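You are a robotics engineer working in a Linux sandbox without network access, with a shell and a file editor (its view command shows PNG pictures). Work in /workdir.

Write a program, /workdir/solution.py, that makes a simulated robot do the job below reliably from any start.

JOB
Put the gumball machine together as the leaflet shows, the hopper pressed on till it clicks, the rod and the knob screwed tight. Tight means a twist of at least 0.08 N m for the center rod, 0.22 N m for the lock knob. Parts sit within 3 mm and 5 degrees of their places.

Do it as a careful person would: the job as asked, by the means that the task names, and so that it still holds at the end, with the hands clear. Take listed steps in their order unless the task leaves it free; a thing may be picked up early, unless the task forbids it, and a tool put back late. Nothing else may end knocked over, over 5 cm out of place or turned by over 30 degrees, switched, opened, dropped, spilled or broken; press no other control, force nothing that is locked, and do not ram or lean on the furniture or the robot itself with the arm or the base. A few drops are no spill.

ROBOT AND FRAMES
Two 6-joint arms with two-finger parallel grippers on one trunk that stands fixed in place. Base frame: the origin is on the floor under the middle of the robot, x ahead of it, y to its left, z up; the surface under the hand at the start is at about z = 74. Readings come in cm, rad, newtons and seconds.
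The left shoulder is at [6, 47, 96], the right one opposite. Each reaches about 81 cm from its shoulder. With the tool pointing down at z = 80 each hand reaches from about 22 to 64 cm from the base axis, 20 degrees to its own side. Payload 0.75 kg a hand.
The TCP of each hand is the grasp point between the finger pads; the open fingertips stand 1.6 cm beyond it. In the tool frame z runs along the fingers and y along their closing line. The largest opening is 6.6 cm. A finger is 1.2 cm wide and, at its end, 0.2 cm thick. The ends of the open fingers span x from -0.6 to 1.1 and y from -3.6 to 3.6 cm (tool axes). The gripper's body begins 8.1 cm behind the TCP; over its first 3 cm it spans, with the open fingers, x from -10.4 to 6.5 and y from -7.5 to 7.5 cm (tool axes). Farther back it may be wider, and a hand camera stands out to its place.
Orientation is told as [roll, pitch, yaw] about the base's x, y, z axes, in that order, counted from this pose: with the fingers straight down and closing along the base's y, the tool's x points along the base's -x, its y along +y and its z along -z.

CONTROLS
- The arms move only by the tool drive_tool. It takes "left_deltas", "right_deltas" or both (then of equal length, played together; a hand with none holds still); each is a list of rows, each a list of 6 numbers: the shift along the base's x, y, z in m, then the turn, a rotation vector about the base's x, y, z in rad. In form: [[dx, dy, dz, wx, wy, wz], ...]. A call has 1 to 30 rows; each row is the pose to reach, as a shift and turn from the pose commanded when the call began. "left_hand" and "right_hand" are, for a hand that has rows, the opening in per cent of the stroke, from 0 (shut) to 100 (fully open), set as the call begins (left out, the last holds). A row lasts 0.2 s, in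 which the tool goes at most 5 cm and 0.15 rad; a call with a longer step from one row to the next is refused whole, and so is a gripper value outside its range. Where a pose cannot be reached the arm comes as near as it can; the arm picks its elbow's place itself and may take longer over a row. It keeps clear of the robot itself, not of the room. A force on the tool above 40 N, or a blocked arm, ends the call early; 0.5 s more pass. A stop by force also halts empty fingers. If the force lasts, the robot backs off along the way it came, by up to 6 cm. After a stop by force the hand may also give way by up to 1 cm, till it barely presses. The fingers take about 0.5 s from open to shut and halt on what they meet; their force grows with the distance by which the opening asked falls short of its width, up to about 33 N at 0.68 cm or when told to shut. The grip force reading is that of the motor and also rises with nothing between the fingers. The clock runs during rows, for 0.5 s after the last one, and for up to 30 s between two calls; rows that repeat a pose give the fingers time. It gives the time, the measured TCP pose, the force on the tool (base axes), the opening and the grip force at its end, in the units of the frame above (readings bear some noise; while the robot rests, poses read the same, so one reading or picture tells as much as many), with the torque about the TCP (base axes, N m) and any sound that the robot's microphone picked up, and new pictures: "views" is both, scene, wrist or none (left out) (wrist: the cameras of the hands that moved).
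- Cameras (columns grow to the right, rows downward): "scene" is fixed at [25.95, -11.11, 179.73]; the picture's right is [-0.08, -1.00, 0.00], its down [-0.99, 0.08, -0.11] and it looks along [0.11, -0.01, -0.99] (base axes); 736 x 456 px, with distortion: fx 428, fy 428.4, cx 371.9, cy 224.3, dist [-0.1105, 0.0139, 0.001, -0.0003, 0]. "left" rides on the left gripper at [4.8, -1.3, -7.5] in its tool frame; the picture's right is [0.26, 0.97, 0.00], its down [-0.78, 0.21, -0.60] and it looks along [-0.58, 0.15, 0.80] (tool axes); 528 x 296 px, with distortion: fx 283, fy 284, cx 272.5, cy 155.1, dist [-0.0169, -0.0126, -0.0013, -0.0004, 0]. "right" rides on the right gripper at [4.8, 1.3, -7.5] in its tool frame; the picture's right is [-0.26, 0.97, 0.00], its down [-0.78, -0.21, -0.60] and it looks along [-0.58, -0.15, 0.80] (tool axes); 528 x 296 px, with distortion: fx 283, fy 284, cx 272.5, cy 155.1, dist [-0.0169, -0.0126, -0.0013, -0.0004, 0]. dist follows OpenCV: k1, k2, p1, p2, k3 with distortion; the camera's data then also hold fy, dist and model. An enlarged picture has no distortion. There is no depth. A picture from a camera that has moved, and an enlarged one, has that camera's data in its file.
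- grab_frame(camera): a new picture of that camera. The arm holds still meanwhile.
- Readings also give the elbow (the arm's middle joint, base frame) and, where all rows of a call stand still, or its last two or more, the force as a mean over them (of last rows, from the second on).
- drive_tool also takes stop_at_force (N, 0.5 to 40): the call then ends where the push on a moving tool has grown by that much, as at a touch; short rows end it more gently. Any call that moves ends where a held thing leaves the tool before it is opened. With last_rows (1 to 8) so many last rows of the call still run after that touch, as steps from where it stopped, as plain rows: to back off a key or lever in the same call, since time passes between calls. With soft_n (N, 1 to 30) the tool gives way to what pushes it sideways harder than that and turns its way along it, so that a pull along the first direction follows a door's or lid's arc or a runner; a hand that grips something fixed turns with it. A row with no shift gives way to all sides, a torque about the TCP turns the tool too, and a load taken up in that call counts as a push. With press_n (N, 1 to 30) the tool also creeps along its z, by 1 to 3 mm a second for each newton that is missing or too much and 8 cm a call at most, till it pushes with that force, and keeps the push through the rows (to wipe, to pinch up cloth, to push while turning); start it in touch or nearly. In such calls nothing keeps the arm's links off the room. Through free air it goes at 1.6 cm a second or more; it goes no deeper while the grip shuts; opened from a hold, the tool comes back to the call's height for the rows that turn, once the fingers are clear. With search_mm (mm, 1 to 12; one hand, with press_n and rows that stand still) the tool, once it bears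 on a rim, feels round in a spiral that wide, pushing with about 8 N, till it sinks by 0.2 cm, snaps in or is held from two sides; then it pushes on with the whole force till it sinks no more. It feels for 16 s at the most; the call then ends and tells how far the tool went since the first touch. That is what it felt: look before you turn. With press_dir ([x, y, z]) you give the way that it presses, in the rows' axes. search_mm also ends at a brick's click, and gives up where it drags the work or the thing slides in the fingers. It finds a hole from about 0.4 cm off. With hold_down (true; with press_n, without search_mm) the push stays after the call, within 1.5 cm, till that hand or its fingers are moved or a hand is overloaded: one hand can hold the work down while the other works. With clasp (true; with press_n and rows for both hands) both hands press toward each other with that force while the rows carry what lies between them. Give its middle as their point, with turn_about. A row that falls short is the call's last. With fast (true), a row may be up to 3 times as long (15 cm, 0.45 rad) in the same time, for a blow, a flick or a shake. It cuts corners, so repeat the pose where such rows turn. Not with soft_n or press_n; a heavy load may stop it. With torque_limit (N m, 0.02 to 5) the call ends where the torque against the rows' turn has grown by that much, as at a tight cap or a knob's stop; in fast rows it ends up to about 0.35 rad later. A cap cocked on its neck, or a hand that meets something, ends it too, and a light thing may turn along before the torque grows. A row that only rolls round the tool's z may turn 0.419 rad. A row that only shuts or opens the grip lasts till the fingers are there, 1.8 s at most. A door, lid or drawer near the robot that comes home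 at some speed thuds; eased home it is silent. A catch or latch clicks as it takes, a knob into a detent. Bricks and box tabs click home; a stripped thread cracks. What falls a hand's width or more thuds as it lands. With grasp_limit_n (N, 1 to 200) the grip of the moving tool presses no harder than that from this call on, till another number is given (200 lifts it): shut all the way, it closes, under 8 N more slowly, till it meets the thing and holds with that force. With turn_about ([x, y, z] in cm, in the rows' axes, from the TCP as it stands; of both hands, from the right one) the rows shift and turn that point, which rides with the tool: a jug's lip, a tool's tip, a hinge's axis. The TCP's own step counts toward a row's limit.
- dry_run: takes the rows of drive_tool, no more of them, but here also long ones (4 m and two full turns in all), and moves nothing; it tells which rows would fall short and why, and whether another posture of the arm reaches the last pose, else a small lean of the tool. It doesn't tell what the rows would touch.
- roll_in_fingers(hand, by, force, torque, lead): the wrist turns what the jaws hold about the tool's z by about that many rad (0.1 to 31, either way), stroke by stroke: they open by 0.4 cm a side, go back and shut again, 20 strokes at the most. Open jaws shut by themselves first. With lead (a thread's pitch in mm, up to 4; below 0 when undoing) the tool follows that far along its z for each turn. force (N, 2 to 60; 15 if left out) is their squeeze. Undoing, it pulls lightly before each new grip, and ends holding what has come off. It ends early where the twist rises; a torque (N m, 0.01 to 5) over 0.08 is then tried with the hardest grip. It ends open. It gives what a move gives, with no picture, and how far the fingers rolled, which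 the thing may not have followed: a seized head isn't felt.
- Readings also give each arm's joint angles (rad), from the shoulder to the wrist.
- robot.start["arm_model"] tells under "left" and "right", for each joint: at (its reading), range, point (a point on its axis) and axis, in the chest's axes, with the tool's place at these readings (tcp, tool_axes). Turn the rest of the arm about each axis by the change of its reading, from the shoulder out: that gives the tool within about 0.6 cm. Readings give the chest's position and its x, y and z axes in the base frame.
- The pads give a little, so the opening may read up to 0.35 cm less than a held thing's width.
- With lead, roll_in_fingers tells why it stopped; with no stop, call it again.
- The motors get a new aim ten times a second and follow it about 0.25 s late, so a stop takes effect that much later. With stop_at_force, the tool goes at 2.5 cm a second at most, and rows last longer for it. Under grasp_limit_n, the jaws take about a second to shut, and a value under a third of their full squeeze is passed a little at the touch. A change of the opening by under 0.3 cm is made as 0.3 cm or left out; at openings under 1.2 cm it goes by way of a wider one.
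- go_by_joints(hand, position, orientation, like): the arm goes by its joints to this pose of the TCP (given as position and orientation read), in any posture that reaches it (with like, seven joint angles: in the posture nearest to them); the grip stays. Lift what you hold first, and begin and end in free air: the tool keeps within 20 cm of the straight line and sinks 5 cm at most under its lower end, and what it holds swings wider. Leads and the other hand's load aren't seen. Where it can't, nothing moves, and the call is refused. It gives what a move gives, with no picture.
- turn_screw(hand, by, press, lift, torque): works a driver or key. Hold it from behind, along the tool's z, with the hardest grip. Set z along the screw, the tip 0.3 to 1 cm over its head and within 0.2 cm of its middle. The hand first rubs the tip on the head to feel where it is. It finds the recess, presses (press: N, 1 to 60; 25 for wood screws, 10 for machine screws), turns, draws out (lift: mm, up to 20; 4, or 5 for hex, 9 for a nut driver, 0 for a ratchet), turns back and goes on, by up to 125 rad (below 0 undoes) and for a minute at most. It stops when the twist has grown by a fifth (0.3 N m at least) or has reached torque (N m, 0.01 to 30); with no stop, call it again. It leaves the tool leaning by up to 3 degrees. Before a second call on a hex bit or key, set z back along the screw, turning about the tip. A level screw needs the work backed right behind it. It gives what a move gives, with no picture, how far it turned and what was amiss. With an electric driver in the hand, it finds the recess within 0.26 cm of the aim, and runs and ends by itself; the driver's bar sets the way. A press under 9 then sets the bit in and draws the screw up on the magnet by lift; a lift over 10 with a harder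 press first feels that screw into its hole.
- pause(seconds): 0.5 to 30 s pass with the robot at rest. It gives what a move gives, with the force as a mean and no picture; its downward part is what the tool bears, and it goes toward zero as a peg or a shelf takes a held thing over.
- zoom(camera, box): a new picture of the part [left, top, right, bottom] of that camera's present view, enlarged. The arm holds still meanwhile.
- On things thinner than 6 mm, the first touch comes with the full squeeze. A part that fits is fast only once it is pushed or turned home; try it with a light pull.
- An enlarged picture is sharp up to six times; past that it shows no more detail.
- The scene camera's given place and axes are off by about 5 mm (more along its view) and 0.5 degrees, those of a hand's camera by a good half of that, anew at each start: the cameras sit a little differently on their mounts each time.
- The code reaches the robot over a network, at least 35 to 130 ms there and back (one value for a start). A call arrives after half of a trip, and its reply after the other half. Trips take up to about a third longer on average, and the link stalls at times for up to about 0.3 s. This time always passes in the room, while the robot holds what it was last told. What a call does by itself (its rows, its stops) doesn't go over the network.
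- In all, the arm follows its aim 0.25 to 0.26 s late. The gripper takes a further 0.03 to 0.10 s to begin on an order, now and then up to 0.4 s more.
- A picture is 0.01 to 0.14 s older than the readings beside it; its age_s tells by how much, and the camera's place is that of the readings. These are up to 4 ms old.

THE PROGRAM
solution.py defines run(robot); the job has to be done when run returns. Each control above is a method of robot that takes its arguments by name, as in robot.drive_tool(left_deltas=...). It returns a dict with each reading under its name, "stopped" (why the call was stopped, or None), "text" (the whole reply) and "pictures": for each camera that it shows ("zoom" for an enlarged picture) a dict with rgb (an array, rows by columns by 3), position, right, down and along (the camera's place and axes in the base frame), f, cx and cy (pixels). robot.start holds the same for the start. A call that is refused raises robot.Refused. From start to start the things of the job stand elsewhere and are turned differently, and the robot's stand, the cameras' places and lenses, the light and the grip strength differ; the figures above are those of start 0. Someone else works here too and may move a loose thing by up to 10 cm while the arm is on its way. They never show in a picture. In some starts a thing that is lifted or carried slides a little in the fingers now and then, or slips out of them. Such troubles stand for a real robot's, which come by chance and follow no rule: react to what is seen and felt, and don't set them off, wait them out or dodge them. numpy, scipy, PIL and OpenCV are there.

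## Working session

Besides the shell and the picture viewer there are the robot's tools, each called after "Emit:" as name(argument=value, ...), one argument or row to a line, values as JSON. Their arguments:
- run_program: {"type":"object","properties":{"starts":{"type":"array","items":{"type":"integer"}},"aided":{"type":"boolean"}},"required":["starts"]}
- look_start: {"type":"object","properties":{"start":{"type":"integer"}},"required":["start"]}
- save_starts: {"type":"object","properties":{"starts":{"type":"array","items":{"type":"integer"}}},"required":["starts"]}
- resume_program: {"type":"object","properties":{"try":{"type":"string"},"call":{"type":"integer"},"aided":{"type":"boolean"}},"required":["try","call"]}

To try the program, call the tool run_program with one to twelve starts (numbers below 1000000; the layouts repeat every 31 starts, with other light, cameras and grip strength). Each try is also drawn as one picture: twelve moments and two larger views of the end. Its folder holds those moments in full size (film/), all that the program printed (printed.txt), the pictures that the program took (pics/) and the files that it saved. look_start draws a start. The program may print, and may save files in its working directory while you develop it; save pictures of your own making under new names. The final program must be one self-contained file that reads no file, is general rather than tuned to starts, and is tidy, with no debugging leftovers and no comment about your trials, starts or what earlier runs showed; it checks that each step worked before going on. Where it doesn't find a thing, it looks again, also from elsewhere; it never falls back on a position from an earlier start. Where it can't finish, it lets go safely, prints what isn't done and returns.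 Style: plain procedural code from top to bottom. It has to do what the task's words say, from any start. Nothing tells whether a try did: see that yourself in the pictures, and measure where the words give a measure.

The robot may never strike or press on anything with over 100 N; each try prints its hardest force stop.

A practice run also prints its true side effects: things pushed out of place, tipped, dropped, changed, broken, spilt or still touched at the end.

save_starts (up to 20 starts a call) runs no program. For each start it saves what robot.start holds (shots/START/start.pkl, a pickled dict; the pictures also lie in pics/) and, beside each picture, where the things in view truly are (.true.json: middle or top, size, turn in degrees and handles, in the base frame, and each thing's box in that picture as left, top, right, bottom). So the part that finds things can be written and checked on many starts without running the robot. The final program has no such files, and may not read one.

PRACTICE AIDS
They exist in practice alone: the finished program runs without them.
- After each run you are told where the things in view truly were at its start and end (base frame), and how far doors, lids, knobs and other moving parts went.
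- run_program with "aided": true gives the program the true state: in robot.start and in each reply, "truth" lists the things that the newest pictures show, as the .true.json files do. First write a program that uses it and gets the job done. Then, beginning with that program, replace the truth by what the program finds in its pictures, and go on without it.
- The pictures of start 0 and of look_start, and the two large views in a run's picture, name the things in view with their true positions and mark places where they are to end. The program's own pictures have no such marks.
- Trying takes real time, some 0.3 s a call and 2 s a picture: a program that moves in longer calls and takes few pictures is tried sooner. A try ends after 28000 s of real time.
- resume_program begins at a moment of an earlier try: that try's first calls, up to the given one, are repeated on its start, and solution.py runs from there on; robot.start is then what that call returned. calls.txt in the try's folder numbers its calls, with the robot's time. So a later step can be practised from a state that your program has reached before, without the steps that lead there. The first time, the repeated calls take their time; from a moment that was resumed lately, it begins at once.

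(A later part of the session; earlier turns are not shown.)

```bash
cd /workdir; cat src/e_moving.py src/f_handling.py
```

```text
# ---------------------------------------------------------------- moving

SPAN = 59.7
FULL_OPENING = 6.6
SLACK = np.array([0.0035, 0.014, 0.008, 0.0045, 0.0045, 0.0045])
BACK_OFF = np.array([0.015, 0.05, 0.03, 0.03, 0.03, 0.03])
BODIES = {"base": (5.0, 5.0, 0.3, 9.0), "cup": (2.5, 2.4, 0, 3.8), "mechanism": (2.8, 1.9, 0, 4.5), "hopper": (5.2, 5.2, 0, 5.0),
          "wheel": (0, 0, 3.4, 2.5), "plate": (0, 0, 3.4, 1.6), "rod": (0, 0, 0.8, 11.0), "globe": (0, 0, 6.0, 9.6),
          "ring": (0, 0, 4.4, 1.2), "lid": (0, 0, 4.85, 3.1), "knob": (0, 0, 1.4, 2.1), "stand": (2.6, 2.6, 0, 2.5)}
PLINTH = (6.4, 6.4, 0, 1.1)
TOLLS = dict.fromkeys(BODIES, 5.0) | {"rod": 20.0, "globe": 8.0, "hopper": 7.0}
HAND_POINTS = np.vstack([np.mgrid[-3:3:3j, -7.5:7.5:7j, -12:-8.1:2j].reshape(3, -1).T,
                         np.mgrid[3:6.8:2j, -3.5:3.5:3j, -11:-7.3:2j].reshape(3, -1).T,
                         np.mgrid[-10.4:-5:3j, -4:4:4j, -11:-8.1:2j].reshape(3, -1).T,
                         np.mgrid[-14:-11:2j, -4:4:4j, -16:-11:2j].reshape(3, -1).T,
                         np.mgrid[-4:4:3j, -4:4:3j, -26:-14:4j].reshape(3, -1).T])


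class Trouble(Exception):
    pass


def hand_points(width):
    fingers = [(x, side * (width / 2 + y), z) for side in (1, -1) for z, x0, x1, thick in
               ((1.5, -0.15, 0.85, 0.2), (0, -0.7, 1.2, 0.85), (-1.6, -1.3, 1.5, 1.55), (-3.3, -1.9, 1.8, 2.3), (-5.3, -2.7, 3.2, 2.9))
               for x in (x0, x1) for y in (0, thick)]
    return np.vstack([HAND_POINTS, fingers])


def arm_points(hand, tool, points):
    """These points of the tool, and points on the underside of the forearm, when the tool has this pose."""
    joints, wrist = joints_for(hand, tool), SHOULDER[hand] + wrist_of(hand, tool)
    axes = turn([0, 0, joints[0]])
    elbow = SHOULDER[hand] + axes @ turn([0, joints[1], 0]) @ LINKS[1]
    line = np.linspace(wrist, elbow, 8) - 4.5 * UP
    return np.vstack([apply(tool, points), line + 3.5 * axes[:, 1], line, line - 3.5 * axes[:, 1]])


def obstacles(world, without=(), fixed=()):
    """The things that stand in the room, each as its pose, the rounded box about it and the cost of moving it away."""
    return [(placed(world, name), body, TOLLS[name] if name in loose(world) and name not in (*fixed, *world["stuck"]) else np.inf)
            for name, body in list(BODIES.items()) + [("base", PLINTH)]
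            if name in world["local"] and name not in without and world["parent"][name] not in HANDS]


def loose(world):
    return [name for name in SEATS if world["parent"][name] == "table"]


def machine(world):
    return ["base"] + [name for name in SEATS if world["parent"][name] in MESHES]


def sideways_gap(thing, points):
    place, (x, y, radius, _) = thing[:2]
    local = np.abs((points[..., :2] - place[:2, 3]) @ turn([0, 0, yaw_of(place)])[:2, :2]) - [x, y]
    return np.linalg.norm(np.maximum(local, 0), axis=-1) + np.minimum(local.max(-1), 0) - radius


def gap_to(thing, points):
    return np.maximum(sideways_gap(thing, points), points[..., 2] - thing[0][2, 3] - thing[1][3]).min(-1)


def clearance(world, things, points):
    """The least distance from these points to the things and to what leans behind the parts."""
    return min([(world["back"] + 0.3 * (points[:, 2] - TABLE_Z) - points[:, 0]).min()] + [gap_to(thing, points) for thing in things])


def in_reach(hand, tool, span=SPAN):
    joints = joints_for(hand, tool)
    return 22 < length(wrist_of(hand, tool)) < span and abs(joints[3]) < 1.2 and 0.3 < joints[4] < 2.1 and abs(joints[5]) < 2.6


def heading(hand, point):
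    return float(np.arctan2(point[1] - SHOULDER[hand][1], point[0] - SHOULDER[hand][0]))


def raised(t, height):
    return pose(UP * height) @ t


def joints_to(world, hand, goal):
    """The joint readings at which the tool truly is at the goal; a goal that is too far is drawn in."""
    goal = goal @ inverse(world["local"][hand])
    wrist = wrist_of(hand, goal)
    too_far = max(1 - np.sqrt(max((SPAN + 0.3) ** 2 - wrist[2] ** 2, 1)) / length(wrist[:2]), 0)
    return joints_for(hand, pose(-too_far * wrist * [1, 1, 0]) @ goal) - world["offsets"][hand]


def percent(width):
    return float(np.clip(100 * width / FULL_OPENING, 0, 100))


def drive(world, hand, aims, width=None, **options):
    """Plays a list of joint aims as rows, with more rows put in where a step would be too long."""
    path = [world["aim"][hand]]
    for aim in aims:
        step = difference(forward(hand, aim)[0], forward(hand, path[-1])[0])
        rows = max(length(step[:3]) / 4.5, length(step[3:]) / 0.135) / (3 if options.get("fast") else 1)
        path += list(np.linspace(path[-1], aim, 2 + int(rows))[1:])
    if width is not None:
        options[hand + "_hand"] = percent(width)
    for first in range(1, len(path), 22):
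        start = forward(hand, world["aim"][hand])[0]
        rows = [(difference(forward(hand, aim)[0], start) * [0.01, 0.01, 0.01, 1, 1, 1]).tolist() for aim in path[first:first + 22]]
        reply = call(world, "drive_tool", **{hand + "_deltas": rows}, **options)
        world["aim"][hand] = path[first:first + 22][-1]
        if reply["stopped"]:
            world["aim"][hand] = joints_for(hand, world["read"][hand]) + world["bias"][hand]
            fix_aim(world, hand)
            break
    name = world["held"].get(hand)
    if name and ("left the tool" in str(reply["stopped"]) or opening(world, hand) < 0.5 * world["width"]):
        del world["held"][hand]
        over_seat = length((placed(world, name) - placed(world, "base"))[:2, 3]) < 6
        hang(world, name, SEATS[name][0] if over_seat else "table")
        raise Trouble(f"the {name} slipped out of the fingers")
    return reply


def fix_aim(world, hand):
    """Has the robot command exactly the pose that this program takes for the commanded one."""
    aim = forward(hand, world["aim"][hand])[0]
    call(world, "go_by_joints", hand=hand, position=aim[:3, 3].tolist(),
         orientation=Rotation.from_matrix(aim[:3, :3] @ DOWN).as_euler("xyz").tolist())


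def glide(world, hand, goals, pace=3.5, free=True, **options):
    """Goes along straight lines through the goals. Each joint is led by the slack that its friction makes."""
    joints, here, aims = joints_for(hand, world["read"][hand]), placed(world, hand), []
    for goal in goals:
        step, first, last = difference(goal, here), joints_to(world, hand, here), joints_to(world, hand, goal)
        count = 1 + int(max(length(step[:3]) / pace, np.abs(last - first).max() / 0.12, length(step[3:]) / 0.12))
        shares = np.arange(1, count + 1) / count
        if goal is goals[-1]:
            shares = np.r_[shares[:-1], 1 - np.array([0.45, 0.15, 0, 0]) / count]
        for share in shares:
            rot = forward(hand, first + share * (last - first) + world["offsets"][hand])[0] @ world["local"][hand]
            after = joints_to(world, hand, pose(here[:3, 3] + share * step[:3], rot[:3, :3]))
            world["way"][hand] = np.where(np.abs(after - joints) > 0.002, np.sign(after - joints), world["way"][hand])
            joints = after
            aims.append(joints + world["bias"][hand] + SLACK * world["way"][hand])
        here = goal
    reply = drive(world, hand, aims, **options)
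    if reply["stopped"]:
        raise Trouble(f"the {hand} hand was stopped on its way")
    if free:
        world["bias"][hand] = world["bias"][hand] + 0.8 * (joints - joints_for(hand, world["read"][hand]))


def settle(world, hand, goal, point, tolerance, tries=8, scale=1.0):
    """Brings a point of the tool close to where the goal has it, coming each time from above and from the same side."""
    for attempt in range(tries):
        joints = joints_to(world, hand, goal)
        way = np.where(joints_to(world, hand, raised(goal, -1)) - joints > 1e-3, 1.0, -1.0)
        way[[0, 3, 5]] = -1
        rest = joints + world["bias"][hand] + SLACK * way
        world["way"][hand] = way
        drive(world, hand, [rest - way * BACK_OFF * scale * share for share in (1, 1, 1, 0.6, 0.3, 0.1, 0, 0)])
        world["bias"][hand] = world["bias"][hand] + (0.9 if attempt == 0 else 0.5) * (joints - joints_for(hand, world["read"][hand]))
        miss = apply(placed(world, hand), point) - apply(goal, point)
        if length(miss[:2]) < tolerance and abs(miss[2]) < max(2 * tolerance, 0.12):
            return True
    return False


def carried_points(world, hand):
    """Points of a hand and of what it holds, in the tool's frame."""
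    points = hand_points(opening(world, hand))
    if hand in world["held"]:
        points = np.vstack([points, apply(inverse(placed(world, hand)), outline(world, world["held"][hand]))])
    return points


def travel(world, hand, goal, **options):
    """Goes up, over everything that stands on the way, and down to the goal."""
    here, points, things = placed(world, hand), carried_points(world, hand), obstacles(world)
    first, last = joints_to(world, hand, here), joints_to(world, hand, goal)
    height = min(here[2, 3], goal[2, 3])
    for share in np.linspace(0, 1, 25):
        level = pose((here[:3, 3] + share * (goal[:3, 3] - here[:3, 3])) * [1, 1, 0], forward(hand, first + share * (last - first))[0][:3, :3])
        while height < 112:
            spots = arm_points(hand, raised(level, height), points)
            if min([spots[:, 2].min() - TABLE_Z] + [gap_to(thing, spots) for thing in things]) > 2.2:
                break
            height += 0.5
    goals = [raised(end, height - end[2, 3]) for end in (here, goal) if end[2, 3] < height - 0.3]
    if here[2, 3] >= height - 0.3 and goals and length(difference(goal, here)[:2]) < 0.5:
        goals = []
    glide(world, hand, goals + [goal], **options)


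def park(world, hand):
    side = np.sign(SHOULDER[hand][1])
    goal = pose([30, 58 * side, 106], turn([0, 0, 0.4 * side]) @ DOWN)
    if length(difference(goal, placed(world, hand))[:3]) > 4:
        glide(world, hand, [raised(placed(world, hand), max(104 - placed(world, hand)[2, 3], 0)), goal], pace=4.2)


def set_fingers(world, hand, width, rows=4, **options):
    return drive(world, hand, [world["aim"][hand]] * rows, width, **options)


def calibrate(world, hand):
    """Finds how the hand's camera sits, from the fingers in its own pictures."""
    for width in (FULL_OPENING, 3.0):
        set_fingers(world, hand, width)
        tips = [(x, y * (width / 2 + 2), z) for x, z in ((-1.5, 2), (2, -1)) for y in (1, -1)]
        observe(world, snap(world, hand, apply(placed(world, hand), tips)), hand)
    set_fingers(world, hand, FULL_OPENING)


def view_pose(world, hand, name, yaw):
    """A free pose from which the hand's camera has a part in view, with the hand turned as near to this yaw as it can."""
    middle, things, points = apply(placed(world, name), MESHES[name]["middle"]), obstacles(world), hand_points(FULL_OPENING)
    nearest = 13 + 1.3 * MESHES[name]["radius"]
    towards = heading(hand, middle)
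    yaws = towards + np.linspace(-2.4, 2.4, 17)
    choices = [(abs(wrap(way - yaw)) + 3 * lean + extra / 6, way, lean, nearest + extra)
               for way in np.r_[yaw, yaws] for lean in (0, 0.15, 0.3, 0.45) for extra in (0, 3, 6, 10, 15)]
    for _, way, lean, distance in sorted(choices):
        rot = turn([0, 0, way]) @ turn([0, -lean, 0]) @ DOWN
        tool = pose(middle - rot @ (world["mount"][hand][:3, 3] + distance * np.array([-0.47, -0.1 * world["mount"][hand][1, 3], 0.87])), rot)
        if in_reach(hand, tool, SPAN - 1) and clearance(world, things, arm_points(hand, tool, points)) > 2.5:
            return tool
    raise Trouble(f"there is no place from which to look at the {name}")


# ---------------------------------------------------------------- picking up and putting down

# For each part: the height of the fingertips, the width between them, and for a part that is taken by its wall
# the wall's distance from the middle.
GRIPS = {"base": (6.2, 0.58, 4.91), "cup": (2.3, 4.8, 0), "mechanism": (3.3, 2.27, 0), "hopper": (1.8, 0.96, 0),
         "wheel": (1.2, 2.14, 0), "plate": (0.6, 3.4, 0), "rod": (4.6, 1.39, 0), "globe": (8.95, 0.3, 3.72),
         "ring": (0.35, 1.08, 3.86), "lid": (2.0, 3.17, 0), "knob": (0.35, 2.72, 0)}
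LENGTHS = {"cup": 5.0, "mechanism": 5.5}
GRIP_STEPS = {"base": 4, "cup": 4, "mechanism": 4, "rod": 6}
TIP = np.array([0.3, 0, 1.5])


def grips(name):
    """The poses, in a part's frame, in which a tool can hold it, each with its lean."""
    height, _, wall = GRIPS[name]
    count = GRIP_STEPS.get(name, 24)
    tip = TIP * [0.5 if name in ("rod", "knob") else 1, 1, 1]
    for lean in (0, 0.17, 0.33, 0.48, 0.62, 0.75, 0.88):
        for yaw in np.arange(count) * 2 * np.pi / count:
            for side in ((0, 2.35, -2.35) if name == "cup" else (wall, -wall) if wall else (0,)):
                spot = turn([0, 0, yaw]) @ [0.8 * lean, side, height + 0.4 * lean]
                rot = turn([0, 0, yaw]) @ turn([0, -lean, 0]) @ DOWN
                if name == "mechanism":
                    spot[1] = 0.96 if lengthwise(rot) else 0.39
                if name != "base" or spot[1] > -1:
                    yield pose(spot - rot @ tip, rot), lean


def lengthwise(grip):
    return abs(grip[0, 1]) > 0.7


def grip_width(name, grip):
    if name == "cup" and abs(inverse(grip)[1, 3]) > 1:
        return 0.21
    return LENGTHS[name] if name in LENGTHS and lengthwise(grip) else GRIPS[name][1]


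def open_width(name, grip):
    return min(grip_width(name, grip) + (3.2 if name == "rod" else 2.1), FULL_OPENING)


def look_at(world, hand, name, extra=1.0):
    return observe(world, snap(world, hand, outline(world, name, extra)), name)


def square_up_cup(world, hand):
    """The cup is only a little longer than wide. Tells from near by which way it lies, and whether that is as thought."""
    view, thought = snap(world, hand, outline(world, "cup", 0.5)), world["local"]["cup"]
    merits = []
    for local in (thought, thought @ pose(yaw=np.pi / 2)):
        set_frame(world, "cup", world["parent"]["cup"], local, [0.2, 0.2, 0.03, 0.003, 0.003, 0.03])
        fit = measure(world, view, "cup")
        merits.append(fit["merit"] if fit else 0)
    print("   cup merits", merits)  # DBG
    if merits[0] + 0.02 > merits[1]:
        world["local"]["cup"] = thought
    return merits[0] + 0.02 > merits[1]


def grasp(world, name, hand, grip):
    """Looks at a part on the way down to it, and shuts the fingers on it with this grip."""
    width, above = grip_width(name, grip), BODIES[name][3] - GRIPS[name][0] + 1.5
    park(world, HANDS[hand == "left"])
    travel(world, hand, view_pose(world, hand, name, yaw_of(placed(world, name) @ grip @ pose(rot=DOWN))), width=FULL_OPENING)
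    loosen(world, name, [0.3, 0.3, 0, 0, 0, 0.03])
    if not (look_at(world, hand, name, 3.0) and look_at(world, hand, name)):
        raise Trouble(f"the {name} isn't where it was")
    if name == "cup" and not square_up_cup(world, hand):
        raise Trouble("the cup lies the other way round")
    travel(world, hand, raised(placed(world, name) @ grip, above))
    if not look_at(world, hand, name):
        raise Trouble(f"the {name} isn't where it was")
    set_fingers(world, hand, open_width(name, grip), 2)
    settle(world, hand, raised(placed(world, name) @ grip, above), TIP, 0.25, 2)
    glide(world, hand, [raised(placed(world, name) @ grip, 0.3)], pace=1.0)
    look_at(world, hand, name)
    settle(world, hand, placed(world, name) @ grip, TIP, 0.08, 4, 0.7)
    print("   pick miss", (difference(placed(world, hand), placed(world, name) @ grip) * [10, 10, 10, 57, 57, 57]).round(1))  # DBG
    set_fingers(world, hand, 0, 6, grasp_limit_n=200)
    print("   width", name, opening(world, hand))  # DBG
    if not max(width - 0.45, 0.5 * width) < opening(world, hand) < width + 0.35:
        raise Trouble(f"the fingers didn't get the {name}")


def pick(world, name, hand, grip):
    """Takes a part with this grip, lifts it a little and looks how it sits in the fingers."""
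    grasp(world, name, hand, grip)
    if name in loose(world):
        world["taken from"] = placed(world, name)
    take_along(world, hand, name, grip)
    glide(world, hand, [raised(placed(world, hand), 4)], pace=1.5)
    if not observe_held(world, hand, snap(world, hand, outline(world, name, 1.5))):
        raise Trouble(f"the {name} doesn't show in the fingers")


def observe_held(world, hand, view):
    """Learns from a picture where a held part is. It is taken to have slid if it fits clearly better somewhere else."""
    name, doubt = world["held"][hand], world["doubt"].copy()
    near = measure(world, view, name)
    loosen_grip(world, hand, 4)
    far = measure(world, view, name)
    if not (near and far and far["count"] > 60 and far["merit"] > near["merit"] * (near["surprise"] < 40) + 0.07):
        world["doubt"] = doubt
    else: print("   SLID", name, view["camera"], round(near["merit"], 2), round(far["merit"], 2), (far["step"] * [10, 10, 10, 57, 57, 57]).round(1))  # DBG
    return observe(world, view, name)


def take_along(world, hand, name, grip):
    """Hangs a part on the hand whose fingers have just shut on it and drawn it to their middle."""
    local = inverse(placed(world, hand)) @ placed(world, name)
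    local[1, 3] -= apply(local @ grip, TIP)[1]
    set_frame(world, name, hand, local, np.zeros(6))
    world["held"][hand], world["width"] = name, opening(world, hand)
    loosen_grip(world, hand, 1.5)


def loosen_grip(world, hand, scale):
    """Allows for the held part having slid or swung between the fingers."""
    name = world["held"][hand]
    local, carry = world["local"][name], np.eye(6)
    carry[:3, 3:] = np.cross(np.eye(3), local[:3, 3] - TIP).T
    spread = scale * np.array([0.13, 0.06, 0.13, 0.06 if GRIPS[name][2] else 0.025, 0.05, 0.04])
    spread[3:] *= 0.25 if name == "knob" else 1
    change = np.kron(np.eye(2), local[:3, :3].T) @ carry * spread
    world["doubt"][SLOT[name], SLOT[name]] += change @ change.T


def let_go(world, hand, parent, spread):
    name = world["held"].pop(hand)
    hang(world, name, parent)
    loosen(world, name, spread)
    set_fingers(world, hand, opening(world, hand) + 1.1, 4, grasp_limit_n=200)


def tool_for(world, hand, place):
    """The tool's pose that has the held part at this place."""
    return place @ inverse(world["local"][world["held"][hand]])


def put_down(world, hand, place):
    name = world["held"][hand]
    travel(world, hand, tool_for(world, hand, raised(place, 3)))
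    loosen_grip(world, hand, 0.5)
    observe_held(world, hand, snap(world, hand, outline(world, name, 1.5)))
    settle(world, hand, tool_for(world, hand, raised(place, 0.3)), TIP, 0.3, 2)
    glide(world, hand, [tool_for(world, hand, raised(place, -0.25))], pace=0.3, free=False)
    let_go(world, hand, "table", np.zeros(6))
    place = world["local"][name]
    set_frame(world, name, "table", pose(place[:3, 3] * [1, 1, 0], yaw=yaw_of(place)), [0.3, 0.3, 0, 0, 0, 0.06])
    glide(world, hand, [raised(placed(world, hand), BODIES[name][3] - GRIPS[name][0] + 2.5)], pace=1.5)
```

```bash
cd /workdir; cat src/f_planning.py
```

```text
# ---------------------------------------------------------------- making room and bringing things within reach

WORK_REACH = 51.5
MARGIN = 0.6
HAND_OVER = np.array([30.0, 0.0, TABLE_Z])
SPOTS = GRID[::5, ::5].reshape(-1, 3)
NO_LANE = np.zeros((0, 3))


def footprint(name, place, extra=0.0):
    """Points all over the ground that a part covers at this place."""
    x, y, radius, _ = PLINTH if name == "base" else BODIES[name]
    angles = (np.arange(24) + 0.5) * np.pi / 12
    ways = np.column_stack([np.cos(angles), np.sin(angles), np.zeros(24)])
    rim = np.clip(ways * 1.6, -1, 1) * [x, y, 0] + ways * (radius + extra)
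    return apply(place, np.vstack([rim, 0.65 * rim[::2], 0.3 * rim[::4]]))


def inside_area(world, points):
    cells = np.clip(np.round((points - GRID[0, 0])[..., :2] / CELL).astype(int), 0, np.array(GRID.shape[:2]) - 1)
    return world["area"][cells[..., 0], cells[..., 1]]


def from_shoulder(points, hand="right"):
    return np.linalg.norm(points[..., :2] - SHOULDER[hand][:2], axis=-1)


def room_for(name, hand, grip, place):
    """The points that an arm takes up when it grips a part at this place."""
    return arm_points(hand, place @ grip, hand_points(open_width(name, grip)))


def hindrance(world, things, points, margin=0.0):
    """What it costs to have these points clear: for the things that must be moved first, and for coming near others."""
    gaps = np.array([clearance(world, [], points)] + [gap_to(thing, points) for thing in things]) - margin
    tolls = np.array([np.inf] + [thing[2] for thing in things])
    return tolls[gaps < 0.6].sum() + 0.5 * (3 - gaps[gaps >= 0.6].min(initial=3))


def grip_cost(world, things, name, hand, grip, place, margin=0.0):
    tool = place @ grip
    if not in_reach(hand, tool, SPAN - margin) or apply(tool, HAND_POINTS)[:, 2].min() < TABLE_Z + 1.6:
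        return np.inf
    return (hindrance(world, things, room_for(name, hand, grip, place), margin) + 3 * tilt_of(grip @ pose(rot=DOWN))
            + 0.2 * abs(joints_for(hand, tool)[5]) + 0.15 * max(length(wrist_of(hand, tool)) - 56, 0))


def grip_choices(world, things, name, place, margin=0.0):
    """The ways to take a part at this place, best first, as (cost, hand, tool pose in the part's frame)."""
    choices = [(grip_cost(world, things, name, hand, grip, place, margin), hand, grip) for grip, _ in grips(name) for hand in HANDS]
    return sorted([choice for choice in choices if choice[0] < np.inf], key=lambda choice: choice[0])


def around(world, name, fixed=()):
    """What the hand has to keep clear of when it goes for a part."""
    return obstacles(world, machine(world) if name in machine(world) else [name], fixed)


def grown_machine(world, name):
    """The room that the machine takes up by the time a part is due, at the site that is meant for it."""
    site = pose(world["shift"]) @ placed(world, "base")
    bodies = [BODIES["base"]] + [(5.2, 5.2, 0, 13.5)] * (name not in LOWER_PARTS) + [(0, 0, 6.0, ROD_TOP)] * (name in UPPER_PARTS)
    return [(site, body, np.inf) for body in bodies]


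def plan_fitting(world, name, choices):
    """The cost of the best of these grips with which the right hand can fit a part, that grip, and the part's seat."""
    _, spot, count, _ = SEATS[name]
    site, best = grown_machine(world, name)[0][0], (np.inf, None, None)
    top = ROD_TOP + 1 if name in UPPER_PARTS else spot[2] + 5
    for cost, hand, grip in choices:
        upright, across = grip[2, 2] < -0.999, name not in LENGTHS or grip_width(name, grip) in (LENGTHS["cup"], GRIPS["mechanism"][1])
        if hand == "right" and across and (upright or name not in ("cup", "mechanism", "globe")) and cost < best[0]:
            for yaw in np.arange(count) * 2 * np.pi / count:
                tool = raised(site @ pose(spot, yaw=yaw) @ grip, top - spot[2])
                total = (cost + 0.4 * abs(wrap(yaw_of(tool @ pose(rot=DOWN)) - 0.4)) + 0.1 * max(length(wrist_of(hand, tool)) - 57, 0))
                if total < best[0] and in_reach(hand, tool, SPAN + 1.5):
                    best = (total, grip, pose(spot, yaw=yaw))
    return best


def effort(world, name, place, passes):
    """Roughly what it will cost to fit a part from this place, given the cost of having each hand pass it on."""
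    choices = grip_choices(world, obstacles(world, machine(world) + [name]) + grown_machine(world, name), name, place, MARGIN)
    return min([plan_fitting(world, name, choices)[0]] + [cost + passes[hand] for cost, hand, _ in choices])


def plan_place(world, name, choices, lane, fixed):
    """The cost, hand, grip and place for setting a part down off the lane, where it is handy for fitting."""
    things, size = obstacles(world, [name], fixed) + grown_machine(world, "cup"), BODIES[name][1] + BODIES[name][2]
    low = lane[lane[:, 2] < TABLE_Z + BODIES[name][3] + 1]
    spots = SPOTS[inside_area(world, SPOTS) > min(size, 4.5) - 0.7]
    spots = spots[np.linalg.norm(spots[:, None, :2] - low[:, :2], axis=2).min(1, initial=99) > 1.2 * size + 1.2]
    later = 3 * ramp(from_shoulder(spots), 55, 62) + 6 * ramp(from_shoulder(spots), 66, 74) * (not len(lane)) + 1.5 * ramp(np.linalg.norm(spots - things[-1][0][:3, 3], axis=1), 19, 11)
    if name not in LOWER_PARTS:
        later += ramp(np.linalg.norm(spots - HAND_OVER, axis=1), 14, 6)
    guesses = later + sum(np.where(sideways_gap(thing, spots) < size + 1.2, thing[2], 0) for thing in things)
    plans, kinds = [], []
    for cost, hand, grip in choices:
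        kinds.append((hand, round(grip[2, 2], 2), grip_width(name, grip)))
        if kinds.count(kinds[-1]) == 1:
            ahead = pose(yaw=-yaw_of(grip @ pose(rot=DOWN))) @ grip
            able = [in_reach(hand, pose([SHOULDER[hand][0] + far, SHOULDER[hand][1], TABLE_Z]) @ ahead) for far in range(130)]
            reach = np.array(able)[from_shoulder(spots, hand).astype(int)]
            for k in [k for k in np.argsort(guesses) if reach[k] and guesses[k] < np.inf][:120:3]:
                for swing in (0, 0.5, -0.5):
                    place = pose(spots[k], yaw=heading(hand, spots[k]) + swing - yaw_of(grip @ pose(rot=DOWN)))
                    there = grip_cost(world, things, name, hand, grip, place) + hindrance(world, things, footprint(name, place, 0.6))
                    plans.append((cost + there + later[k], hand, grip, place))
    best, judged = (np.inf, None, None, None), []
    passes = {"left": 6, "right": 4} if len(lane) or fixed else {"left": 40, "right": 30 if "right" in [kind[0] for kind in kinds] else 4}
    for plan in sorted(plans, key=lambda plan: plan[0]):
        if plan[0] < best[0] and len(judged) < 25 and all(length((plan[3] - other)[:3, 3]) > 2 for other in judged):
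            judged.append(plan[3])
            best = min(best, (plan[0] + effort(world, name, plan[3], passes), *plan[1:]), key=lambda plan: plan[0])
    return best


def make_room(world, points, lane, fixed):
    """Moves one loose part out of the room that these points take up. Tells whether any was in the way."""
    for name in loose(world):
        if name not in fixed and gap_to((placed(world, name), BODIES[name]), points) < 0.6:
            relay(world, name, np.vstack([points, lane]), fixed)
            return True
    return False


def relay(world, name, lane=NO_LANE, fixed=()):
    """Moves a part to a handier place off the lane, after those that are in the way of that, or notes that it is stuck."""
    for _ in range(6):
        choices = grip_choices(world, around(world, name, fixed), name, placed(world, name))
        cost, hand, grip, place = plan_place(world, name, choices, lane, fixed)
        if cost == np.inf:
            break
        print("   relay", name, round(cost, 1), hand, place[:2, 3], round(np.degrees(tilt_of(grip @ pose(rot=DOWN)))))  # DBG
        room = [room_for(name, hand, grip, end) for end in (placed(world, name), place)] + [footprint(name, place, 0.6)]
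        if not make_room(world, np.vstack(room), lane, (*fixed, name)):
            pick(world, name, hand, grip)
            put_down(world, hand, place)
            review(world)
            world["stuck"].clear()
            return
    print("   stuck", name)  # DBG
    world["stuck"].add(name)


def fetch(world, name):
    """Gets a part into the right hand, with a grip that suits its seat."""
    for _ in range(6):
        choices = grip_choices(world, around(world, name), name, placed(world, name))
        cost, grip, world["seats"][name] = plan_fitting(world, name, choices)
        if grip is None or cost > choices[0][0] + 7 and name not in world["stuck"]:
            relay(world, name)
        elif not make_room(world, room_for(name, "right", grip, placed(world, name)), NO_LANE, (name,)):
            print("   fetch", name, round(cost, 1), round(np.degrees(tilt_of(grip @ pose(rot=DOWN)))))  # DBG
            pick(world, name, "right", grip)
            return
    raise Trouble(f"the {name} can't be brought within reach")


def plan_site(world):
    """The shift of the base after which the right hand can work upright over it and all parts can be reached."""
    base = placed(world, "base")
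    sites = SPOTS[from_shoulder(SPOTS) < WORK_REACH - 0.7]
    shifts = sites[inside_area(world, sites[:, None] + 0.8 * footprint("base", base * ([1, 1, 1, 0]))).min(1) > 0] - base[:3, 3]
    if from_shoulder(base[:3, 3]) < WORK_REACH:
        shifts = np.vstack([np.zeros(3), shifts[np.linalg.norm(shifts, axis=1) > 2]])
    sites, lengths = base[:3, 3] + shifts, np.linalg.norm(shifts, axis=1)
    costs = (2 * (lengths > 0) + 0.1 * lengths + 0.2 * np.abs(from_shoulder(sites) - 48)
             + 8 * ramp(np.linalg.norm(sites - HAND_OVER, axis=1), 17, 8))
    for name in loose(world) + ["stand"]:
        place = placed(world, name)
        way = footprint(name, place) - np.linspace(0.1, 1, 10)[:, None, None, None] * shifts[:, None]
        gaps = gap_to((base, PLINTH), way).min(0)
        toll = 100 if name in ("stand", "rod", *world["stuck"]) else TOLLS[name]
        costs += np.where((gaps < 1.2) & (lengths > 0), toll, 0) + 0.5 * ramp(gaps, 4, 1)
        if name != "stand":
            choices = [choice for margin in (MARGIN, 0) for choice in
                       grip_choices(world, obstacles(world, ["base", name]), name, place, margin)][:40]
            body = (5.2, 5.2, 0, 9.0 if name in LOWER_PARTS else 13.5)
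            now = grip_choices(world, around(world, name), name, place)
            least = np.full(len(shifts), now[0][0] + 8 if now and name != "rod" else 50.0)
            for cost, hand, grip in choices:
                gaps = gap_to((base, body), room_for(name, hand, grip, place) - shifts[:, None])
                tight = 5 * (not in_reach(hand, place @ grip, SPAN - MARGIN)) + 5 * ramp(gaps, 2, 1)
                least = np.where(gaps > 1, np.minimum(least, cost + tight + 4 * (hand == "left")), least)
            costs += least
    return shifts[costs.argmin()]


def plan_slide(world, shift):
    """The hand and the grip that can slide the base farthest along this shift, and the places on the way."""
    base, things, best = placed(world, "base"), around(world, "base"), (np.inf,)
    for _, hand, grip in grip_choices(world, things, "base", base):
        way = [pose(share * shift) @ base for share in np.linspace(0, 1, 11)]
        costs = np.maximum.accumulate([grip_cost(world, things, "base", hand, grip, place) for place in way])
        for tenths in range(1, 11):
            best = min(best, (costs[tenths] - 0.7 * tenths, hand, grip, way[:tenths + 1]), key=lambda plan: plan[0])
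    if best[0] == np.inf:
        raise Trouble("no hand can slide the base")
    return best[1:]


def slide_base(world, hand, grip, shift):
    grasp(world, "base", hand, grip)
    start = placed(world, hand)
    goal = pose(shift) @ start
    glide(world, hand, [goal], pace=1.0, free=False)
    glide(world, hand, [pose(difference(goal, placed(world, hand))[:3] * [1, 1, 0]) @ goal], pace=0.7, free=False)
    glide(world, hand, [placed(world, hand)], free=False)
    set_fingers(world, hand, open_width("base", grip))
    world["local"]["base"] = pose(difference(placed(world, hand), start)[:3] * [1, 1, 0]) @ world["local"]["base"]
    glide(world, hand, [raised(placed(world, hand), 6)], pace=1.5)
    find(world, ["base"])


def bring_base(world):
    """Slides the base, which is too heavy to lift, to the site for the work."""
    for _ in range(12):
        world["shift"] = shift = plan_site(world)
        if not shift.any():
            return
        lane = np.vstack([footprint("base", pose(share * shift) @ placed(world, "base"), 0.6) for share in np.linspace(0.1, 1, 10)])
        if not (make_room(world, lane, NO_LANE, ("rod",)) or keep_in_reach(world, (5.2, 5.2, 0, 9.0), lane)):
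            hand, grip, way = plan_slide(world, shift)
            if not make_room(world, np.vstack([room_for("base", hand, grip, place) for place in way]), lane, ()):
                print("   slide", hand, shift, len(way), round(np.degrees(tilt_of(grip @ pose(rot=DOWN)))))  # DBG
                slide_base(world, hand, grip, (way[-1] - way[0])[:3, 3])
    raise Trouble("the base can't be brought within reach")


def keep_in_reach(world, body, lane=NO_LANE):
    """Moves one part that the machine would put out of reach if it had this size. Tells whether there was any."""
    for name in loose(world):
        things = obstacles(world, machine(world) + [name]) + [(grown_machine(world, name)[0][0], body, np.inf)]
        if (name not in LOWER_PARTS or body[3] <= 9) and name not in ("rod", *world["stuck"]):
            if not grip_choices(world, things, name, placed(world, name), MARGIN):
                relay(world, name, lane)
                return True
    return False


def prepare(world, name):
    """Sees to it that the machine, grown by this part, will leave the later ones within reach."""
    if name == "cup":
        bring_base(world)
    for _ in range(6 * (name in ("hopper", "rod"))):
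        if not keep_in_reach(world, (5.2, 5.2, 0, 13.5) if name == "hopper" else (0, 0, 6.0, ROD_TOP)):
            break
```

```bash
cd /workdir; cat src/g_fitting.py src/h_screwing.py src/i_main.py; cat dev/xlib4.py dev/xfull.py
```

```text
# ---------------------------------------------------------------- fitting the parts

# For each part, in the leaflet's order: what it goes on, its place in the base's frame, in how many turns it fits
# there, and how far it slides in. For a screwed part the place is where it stands on the start of its thread.
SEATS = {"cup": ("base", (0, 0.73, 4.19), 2, 0.55), "mechanism": ("base", (0, -4.91, 4.48), 1, 4.5),
         "hopper": ("base", (0, 0, 8.5), 2, 0.55), "wheel": ("hopper", (0, 0, 9.6), 6, 3.9),
         "plate": ("wheel", (0, 0, 10.5), 3, 1.6), "rod": ("hopper", (0, 0, 12.9), 12, 0.6),
         "globe": ("hopper", (0, 0, 9.6), 12, 1.85), "ring": ("hopper", (0, 0, 18.5), 12, 0.75),
         "lid": ("rod", (0, 0, 19.1), 12, 4.2), "knob": ("rod", (0, 0, 22.75), 12, 0.55)}
ROD_TOP = 23.3
LOWER_PARTS = ("cup", "mechanism", "hopper")
UPPER_PARTS = ("globe", "ring", "lid", "knob")


def seat_pose(world, name):
    """Where a part belongs. One that slides over another is centred on that one."""
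    place, host = placed(world, "base") @ world["seats"][name], placed(world, SEATS[name][0])
    if SEATS[name][0] != "base":
        place[:3, 3] = apply(host, UP * (inverse(host) @ place)[2, 3])
    return place


def off_seat(world, name):
    return difference(placed(world, name), seat_pose(world, name))


def watch_pose(world, target, best_lean=0.45, ray=(-0.62, 0.08, 0.78)):
    """A pose of the left hand, clear of the right one, whose camera sees this point from the side along the ray."""
    things, points = obstacles(world), hand_points(FULL_OPENING)
    other = arm_points("right", placed(world, "right"), carried_points(world, "right"))
    choices = [(abs(wrap(yaw + np.pi / 2)) + distance / 12 + 1.5 * abs(lean - best_lean), yaw, lean, distance)
               for yaw in heading("left", target) + np.linspace(-0.9, 0.9, 13) for lean in np.arange(0.15, 0.8, 0.15)
               for distance in (30, 33, 36, 40, 45) if lean > best_lean - 0.31]
    for _, yaw, lean, distance in sorted(choices):
        rot = turn([0, 0, yaw]) @ turn([0, -lean, 0]) @ DOWN
        tool = pose(target - rot @ (world["mount"]["left"][:3, 3] + distance * np.array(ray)), rot)
        spots = arm_points("left", tool, points)
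        if in_reach("left", tool, SPAN - 1) and clearance(world, things, spots) > 3 and np.linalg.norm(spots[:, None] - other, axis=2).min() > 8:
            return tool
    raise Trouble("the left hand has no place from which to watch")


def watch(world, camera, name, points):
    """Measures a part and the machine in a picture enlarged on these points. Gives the names of those that were seen."""
    view, names = snap(world, camera, points), machine(world)[::-1]
    if world["held"].get("right") != name:
        return [other for other in dict.fromkeys([name] + names) if observe(world, view, other)]
    if camera == "right":
        return [name] * observe_held(world, "right", view) + [other for other in names if observe(world, view, other)]
    return [other for other in names[::-1] if observe(world, view, other)] + [name] * observe_held(world, "right", view)


def watch_seat(world, name):
    """Has both hands' cameras measure a part where it meets its seat. Tells whether either saw it."""
    radius = 0.75 * max(BODIES[name][:3]) + 1.8
    points = placed(world, name)[:3, 3] + np.mgrid[-radius:radius:2j, -radius:radius:2j, -3:3:2j].reshape(3, -1).T
    return name in watch(world, "right", name, points) + watch(world, "left", name, points)


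def square_up_hopper(world):
    """The plug under the hopper is oblong. Holds the hopper up for the left hand's camera to see which way that lies."""
    grip = inverse(world["local"]["hopper"])
    place = pose([30, -10, 111], yaw=1.0 - yaw_of(grip @ pose(rot=DOWN)))
    travel(world, "right", place @ grip)
    travel(world, "left", watch_pose(world, place[:3, 3], 0.95, (-0.83, 0.1, 0.55)), width=FULL_OPENING)
    view = snap(world, "left", outline(world, "hopper", 2.0))
    observe_held(world, "right", view)
    view["pose"], place = placed(world, "left eye"), placed(world, "hopper")
    fits = [fit_pose(view, HOPPER_PLUG, place @ pose(yaw=yaw), np.diag([3e-3] * 3 + [1e-5] * 3), [(MESHES["hopper"], place)])
            for yaw in (0, np.pi / 2)]
    print("   plug", [fit and round(fit["merit"], 2) for fit in fits], tr("hopper"), round(np.degrees(yaw_of(place))))  # DBG
    if not all(fits):
        raise Trouble("the hopper's plug doesn't show")
    if fits[1]["merit"] > fits[0]["merit"]:
        set_frame(world, "hopper", "right", world["local"]["hopper"] @ pose(yaw=np.pi / 2), np.zeros(6))
        loosen_grip(world, "right", 1.0)
    park(world, "left")
    world["seats"]["hopper"] = plan_fitting(world, "hopper", [(0, "right", inverse(world["local"]["hopper"]))])[2]
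    if world["seats"]["hopper"] is None:
        raise Trouble("the hopper can't be turned to fit")


def nudge(world, shift, angle=0.0, wait=0, **options):
    """Shifts the right hand's aim and turns it about its own axis, leaving the lead on each joint as it is."""
    first = world["aim"]["right"]
    last = joints_for("right", pose(shift) @ forward("right", first)[0]) + [0, 0, 0, 0, 0, angle]
    return drive(world, "right", [first] * wait + [last] * 3, **options)


def bring_over(world, name):
    """Carries the held part over the machine and has both hands' cameras measure it there."""
    entry = SEATS[name][3]
    top = max(placed(world, other)[2, 3] + BODIES[other][3] for other in machine(world))
    travel(world, "right", tool_for(world, "right", raised(seat_pose(world, name), max(entry + 2, top + 1.2 - seat_pose(world, name)[2, 3]))))
    travel(world, "left", watch_pose(world, seat_pose(world, name)[:3, 3] + UP * entry), width=FULL_OPENING)
    loosen_grip(world, "right", 1.0)
    loosen(world, "base", [0.2, 0.2, 0, 0, 0, 0.02])
    points = np.vstack([outline(world, other, 0.7) for other in machine(world) + [name]])
    seen = watch(world, "right", name, points) + watch(world, "left", name, points)
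    report(world, "over", name)  # DBG
    if "base" not in seen:
        raise Trouble("the base isn't where it was")


def line_up(world, name, offset):
    """Holds the part just over the mouth of its seat, as exactly as the cameras can tell."""
    goal = lambda gap: tool_for(world, "right", pose(offset + UP * (SEATS[name][3] + gap)) @ seat_pose(world, name))
    glide(world, "right", [goal(1.0)], pace=1.5)
    for attempt in range(6):
        settle(world, "right", goal(0.4), world["local"][name][:3, 3], 0.05)
        loosen_grip(world, "right", 0.15)
        watch_seat(world, name)
        report(world, "lined", name)  # DBG
        miss = off_seat(world, name)
        if length(miss[:2] - offset[:2]) < 0.06 + 0.01 * attempt and length(miss[3:]) < 0.025 + 0.003 * attempt:
            return


def lower(world, name):
    """Lowers the part in short steps until it bears on something. Tells whether it has gone into its seat."""
    start, sent, lag, entry = world["read"]["right"][2, 3], 0.0, 0.0, SEATS[name][3]
    guided = lambda: entry > 3 and off_seat(world, name)[2] < entry - 1.9
    step, enough = (0.2, 0.33) if name in THREADS else (0.35, 0.55)
    while lag < (0.9 if guided() and off_seat(world, name)[2] > 0.3 else enough) and off_seat(world, name)[2] > -0.6:
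        nudge(world, -step * UP)
        sent += step
        lag = sent - start + world["read"]["right"][2, 3]
        print("    low", round(sent, 2), round(lag, 2), (off_seat(world, name)[:3] * 10).round(1), world["reply"]["right_mean force"])  # DBG
    nudge(world, UP * max(lag - 0.15, 0))
    loosen_grip(world, "right", 0.5)
    watch_seat(world, name)
    report(world, "lowered", name)  # DBG
    return sits(world, name) or guided()


def sits(world, name):
    miss = off_seat(world, name)
    return length(miss[:2]) < 0.3 and miss[2] < max(0.3, min(0.3 * SEATS[name][3], 0.45)) and length(miss[3:5]) < 0.07


def latched(world):
    """The hopper's catch snaps when it takes and pops when it lets go."""
    return world["heard"].rfind("snap") > world["heard"].rfind("pop")


def press_home(world, name):
    """Takes the topmost part by its middle and pushes straight down until the hopper clicks."""
    straddle(world, name)
    set_fingers(world, "right", 0, 5, grasp_limit_n=200)
    aside = off_seat(world, "hopper")[:3] * [1, 1, 0]
    if length(aside) > 0.15:
        nudge(world, -aside)
    way, first = -UP - 0.16 * turn([0, 0, world["aim"]["right"][0]])[:, 0], world["aim"]["right"]
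    for _ in range(10):
        if latched(world) or nudge(world, 0.5 * way)["stopped"]:
            break
        print("    press", world["reply"]["right_ft_force"], tr("hopper"))  # DBG
    drive(world, "right", [first] * 3)
    set_fingers(world, "right", GRIPS[name][1] + 1.3)
    if not latched(world):
        raise Trouble("the hopper doesn't click")
    pin(world, "hopper", SEATS["hopper"][1][2])


def insert(world, name):
    """Sets the held part into its seat, trying beside the first aim where it catches on the rim."""
    if name == "hopper":
        square_up_hopper(world)
    bring_over(world, name)
    for x, y in ((0, 0), (0, 0), (0.12, 0), (-0.12, 0), (0, 0.12), (0, -0.12)):
        line_up(world, name, np.array([x, y, 0]))
        if lower(world, name):
            let_go(world, "right", SEATS[name][0], [0.05, 0.05, 0.1, 0.015, 0.015, 0.015])
            return
    raise Trouble(f"the {name} doesn't go into its place")


def inspect(world, name):
    """Tells whether a part that the fingers have left sits in its place. It may have slid there by itself."""
    view = snap(world, "left", np.vstack([outline(world, name, 1.0), apply(seat_pose(world, name), MESHES[name]["points"])]))
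    left_at, stuck = world["local"][name], measure(world, view, name)
    world["local"][name] = inverse(placed(world, SEATS[name][0])) @ seat_pose(world, name)
    home = measure(world, view, name)
    if stuck and (not home or stuck["merit"] > home["merit"] + 0.02):
        world["local"][name] = left_at
    seen = watch_seat(world, name)
    report(world, "inspected", name)  # DBG
    return seen and sits(world, name)


def revisit(world, name):
    """Brings the empty hands back to a part that was left on the machine. Tells whether it sits in its place."""
    place = seat_pose(world, name)
    top = max(placed(world, other)[2, 3] + BODIES[other][3] for other in machine(world))
    travel(world, "right", pose([*place[:2, 3], top + 3.5], turn([0, 0, 0.4]) @ DOWN), width=FULL_OPENING)
    travel(world, "left", watch_pose(world, place[:3, 3]), width=FULL_OPENING)
    loosen(world, "base", [0.2, 0.2, 0, 0, 0, 0.03])
    loosen(world, name, [0.1, 0.1, 0.2, 0.02, 0.02, 0.05])
    if "hopper" in machine(world) and not latched(world):
        loosen(world, "hopper", [0.3, 0.3, 0.05, 0.01, 0.01, 0.03])
    for camera in HANDS:
        watch(world, camera, "base", np.vstack([outline(world, other, 0.7) for other in machine(world)]))
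    return inspect(world, name)


def pin(world, name, height):
    """Notes that a part is now fast at this height in the base."""
    host = placed(world, SEATS[name][0])
    local = inverse(host) @ placed(world, "base") @ pose(UP * height, yaw=yaw_of(inverse(placed(world, "base")) @ placed(world, name)))
    set_frame(world, name, SEATS[name][0], pose(local[:3, 3] * UP, yaw=yaw_of(local)), [0.03, 0.03, 0.05, 0.003, 0.003, 0.02])


# ---------------------------------------------------------------- screwing

# For each screwed part: the twist (N m) beyond which it counts as tight, and its height then.
THREADS = {"rod": (0.13, 12.3), "knob": (0.26, 22.2)}
PITCH = 0.1
STROKE = np.pi / 3
FREE_STROKES = 31


def roll(world, angle, wait=0, push=0.0, **options):
    """Turns the right hand about its own axis. It follows the thread down and gives way to what pushes it."""
    axes = turn([0, 0, world["aim"]["right"][0]])
    force = (world["reply"].get("right_mean force") or np.zeros(3)) @ axes - push * UP
    give = axes @ ((force - np.clip(force, -1, 1)) * [0.012, 0.06, 0.03])
    reply = nudge(world, give - UP * PITCH * angle / (2 * np.pi), angle, wait, **options)
    if reply["stopped"] or not latched(world):
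        raise Trouble("the hand was stopped while it turned" if reply["stopped"] else "the hopper has come loose")
    return reply["right_moment"][2]


def roll_back(world, name, angle):
    nudge(world, np.zeros(3), -angle, 2, width=GRIPS[name][1] + 1.3, fast=True)


def straddle(world, name):
    """Sets the open fingers, upright, on both sides of a part that stands in its place, square to two flats."""
    flats, place = GRIP_STEPS.get(name, 12), placed(world, name)
    tools = [pose(place[:3, 3], yaw=yaw_of(place) + 2 * np.pi * k / flats) @ pose([0.1, 0, GRIPS[name][0] + TIP[2]], DOWN) for k in range(flats)]
    tool = min(tools, key=lambda tool: abs(joints_for("right", tool)[5] + STROKE / 2))
    set_fingers(world, "right", open_width(name, tool), 2)
    glide(world, "right", [raised(tool, 0.3)], pace=1.0)
    watch_seat(world, name)
    settle(world, "right", pose(placed(world, name)[:3, 3] - place[:3, 3]) @ tool, TIP * [0, 0, 1], 0.06, 8, 0.7)
    world["way"]["right"] = np.zeros(6)
    drive(world, "right", [joints_for("right", world["read"]["right"]) + world["bias"]["right"]] * 2)


def run_down(world, name):
    """Runs a part down the free length of its thread with a light grip, noting the twist that reads as none."""
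    twists = world["idle twists"]
    while len(twists) < FREE_STROKES and (len(twists) < 6 or np.mean(twists[-2:]) < np.median(twists) + 0.08):
        twists.append(roll(world, STROKE, 3, width=0, grasp_limit_n=14))
        print("   ", len(twists), twists[-1], world["reply"]["right_mean force"], opening(world, "right"), tr(name))  # DBG
        roll_back(world, name, STROKE)
    return np.median(twists)


def tighten(world, name, idle):
    """Turns on in small steps, and with the hardest grip once the twist rises, until it has clearly passed the mark."""
    seated, excess, turned = False, 0.0, 0.0
    while turned < 4 * np.pi:
        set_fingers(world, "right", 0, 3, grasp_limit_n=200 if seated else 14)
        stroke, most = 0.0, STROKE / 2 if seated and name == "knob" else STROKE
        while stroke < most - 0.01:
            step = min(STROKE / 12 if seated else STROKE / 3, most - stroke)
            twist_now = roll(world, step, push=6.0 * seated, **({"grasp_limit_n": 200, "width": 0} if seated else {})) - idle
            if twist_now > 0.03:
                twist_now = (twist_now + call(world, "pause", seconds=0.5)["right_moment"][2] - idle) / 2
            stroke, turned = stroke + step, turned + step * (3 if seated else 1)
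            seated, excess = seated or twist_now > 0.05, excess + max(twist_now - THREADS[name][0], 0)
            print("   ", round(np.degrees(stroke)), round(twist_now, 3), world["reply"]["right_mean force"], opening(world, "right"), tr(name), tr("base"))  # DBG
            if excess > 0.2:
                roll_back(world, name, 0)
                return
        roll_back(world, name, stroke)
    raise Trouble(f"the {name} doesn't get tight")


def screw_down(world, name):
    fix_aim(world, "right")
    straddle(world, name)
    idle = run_down(world, name)
    mark(world, name + "_run")  # DBG
    tighten(world, name, idle)
    pin(world, name, THREADS[name][1])


# ---------------------------------------------------------------- the job

def install(world, name):
    """Does one step of the leaflet, or what is left of it."""
    centred = name in ("hopper", *THREADS)
    if name in loose(world) or not revisit(world, name):
        prepare(world, name)
        fetch(world, name)
        world["idle twists"] = []
        mark(world, name + "_held")  # DBG
        insert(world, name)
        mark(world, name + "_in")  # DBG
        if not centred:
            draw_back(world, name)
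        if not inspect(world, name):
            raise Trouble(f"the {name} doesn't sit in its place")
    if centred:
        if not latched(world):
            press_home(world, name)
        if name in THREADS:
            screw_down(world, name)
        draw_back(world, name)
        if not latched(world):
            raise Trouble("the hopper has come loose")


def draw_back(world, name):
    glide(world, "right", [raised(placed(world, "right"), BODIES[name][3] - GRIPS[name][0] + 1.5)], pace=1.0)


def clear_hands(world):
    """Sets down what a hand still holds and takes the hands up and away."""
    for hand in HANDS:
        name = world["held"].get(hand)
        if name:
            glide(world, hand, [raised(placed(world, hand), 1 + SEATS[name][3])], pace=1.0)
            put_down(world, hand, world["taken from"])
        elif opening(world, hand) < FULL_OPENING - 1:
            set_fingers(world, hand, opening(world, hand) + 0.8, grasp_limit_n=200)
        park(world, hand)


def assemble(world, todo):
    mishaps = 0
    while todo:
        try:
            mark(world, todo[0])  # DBG
            clear_hands(world)
            review(world)
            install(world, todo[0])
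            todo.pop(0)
            mishaps = 0
        except Trouble as trouble:
            mishaps += 1
            if mishaps > 4:
                raise
            print(f"{todo[0]}: {trouble}; trying again")


def run(robot):
    world, todo = new_world(robot), list(SEATS)
    try:
        survey(world)
        assemble(world, todo)
        print("The gumball machine is put together.")
    except (Trouble, robot.Refused) as trouble:
        print(f"Stopped: {trouble}. Not done: {', '.join(todo)}.")
    clear_hands(world)
def true_rel(name):
    if name not in TRUTH or 'base' not in TRUTH: return ''
    b,x=TRUTH['base'],TRUTH[name]; d=turn([0,0,-np.radians(b['yaw'])])@(np.array(x['centre'])-b['centre'])
    return 'true rel %s foot %.1f yaw %.0f tilt %d base %s %s'%(d[:2].round(2),x['foot_top_z'][0]-74,wrap(x['yaw']-b['yaw'],360),x['tilt'],b['centre'][:2],b['yaw'])
def tr(n): x=TRUTH.get(n); return x and (x['centre'],x['yaw'])
def true_w(name):
    if name not in TRUTH or 'base' not in TRUTH: return ''
    x=TRUTH[name]; b=TRUTH['base']; d=np.array(x['centre'])-b['centre']
    return 'TRUE %s foot %.1f yaw %.0f tilt %d'%(d[:2].round(1),x['foot_top_z'][0]-74,x['yaw']-b['yaw'],x['tilt'])
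def report(world,tag,name):
    print('  ',tag,name,(off_seat(world,name)*[10,10,10,57,57,57]).round(1),true_w(name),'w',opening(world,'right'))
MARKS={}
def mark(world,tag):
    MARKS[tag]=MARKS.get(tag,0)+1
    print('T',world['reply']['clock'],end=' '); checkpoint(world,tag+('' if MARKS[tag]==1 else str(MARKS[tag])))
def main(robot): real_run(robot)
```

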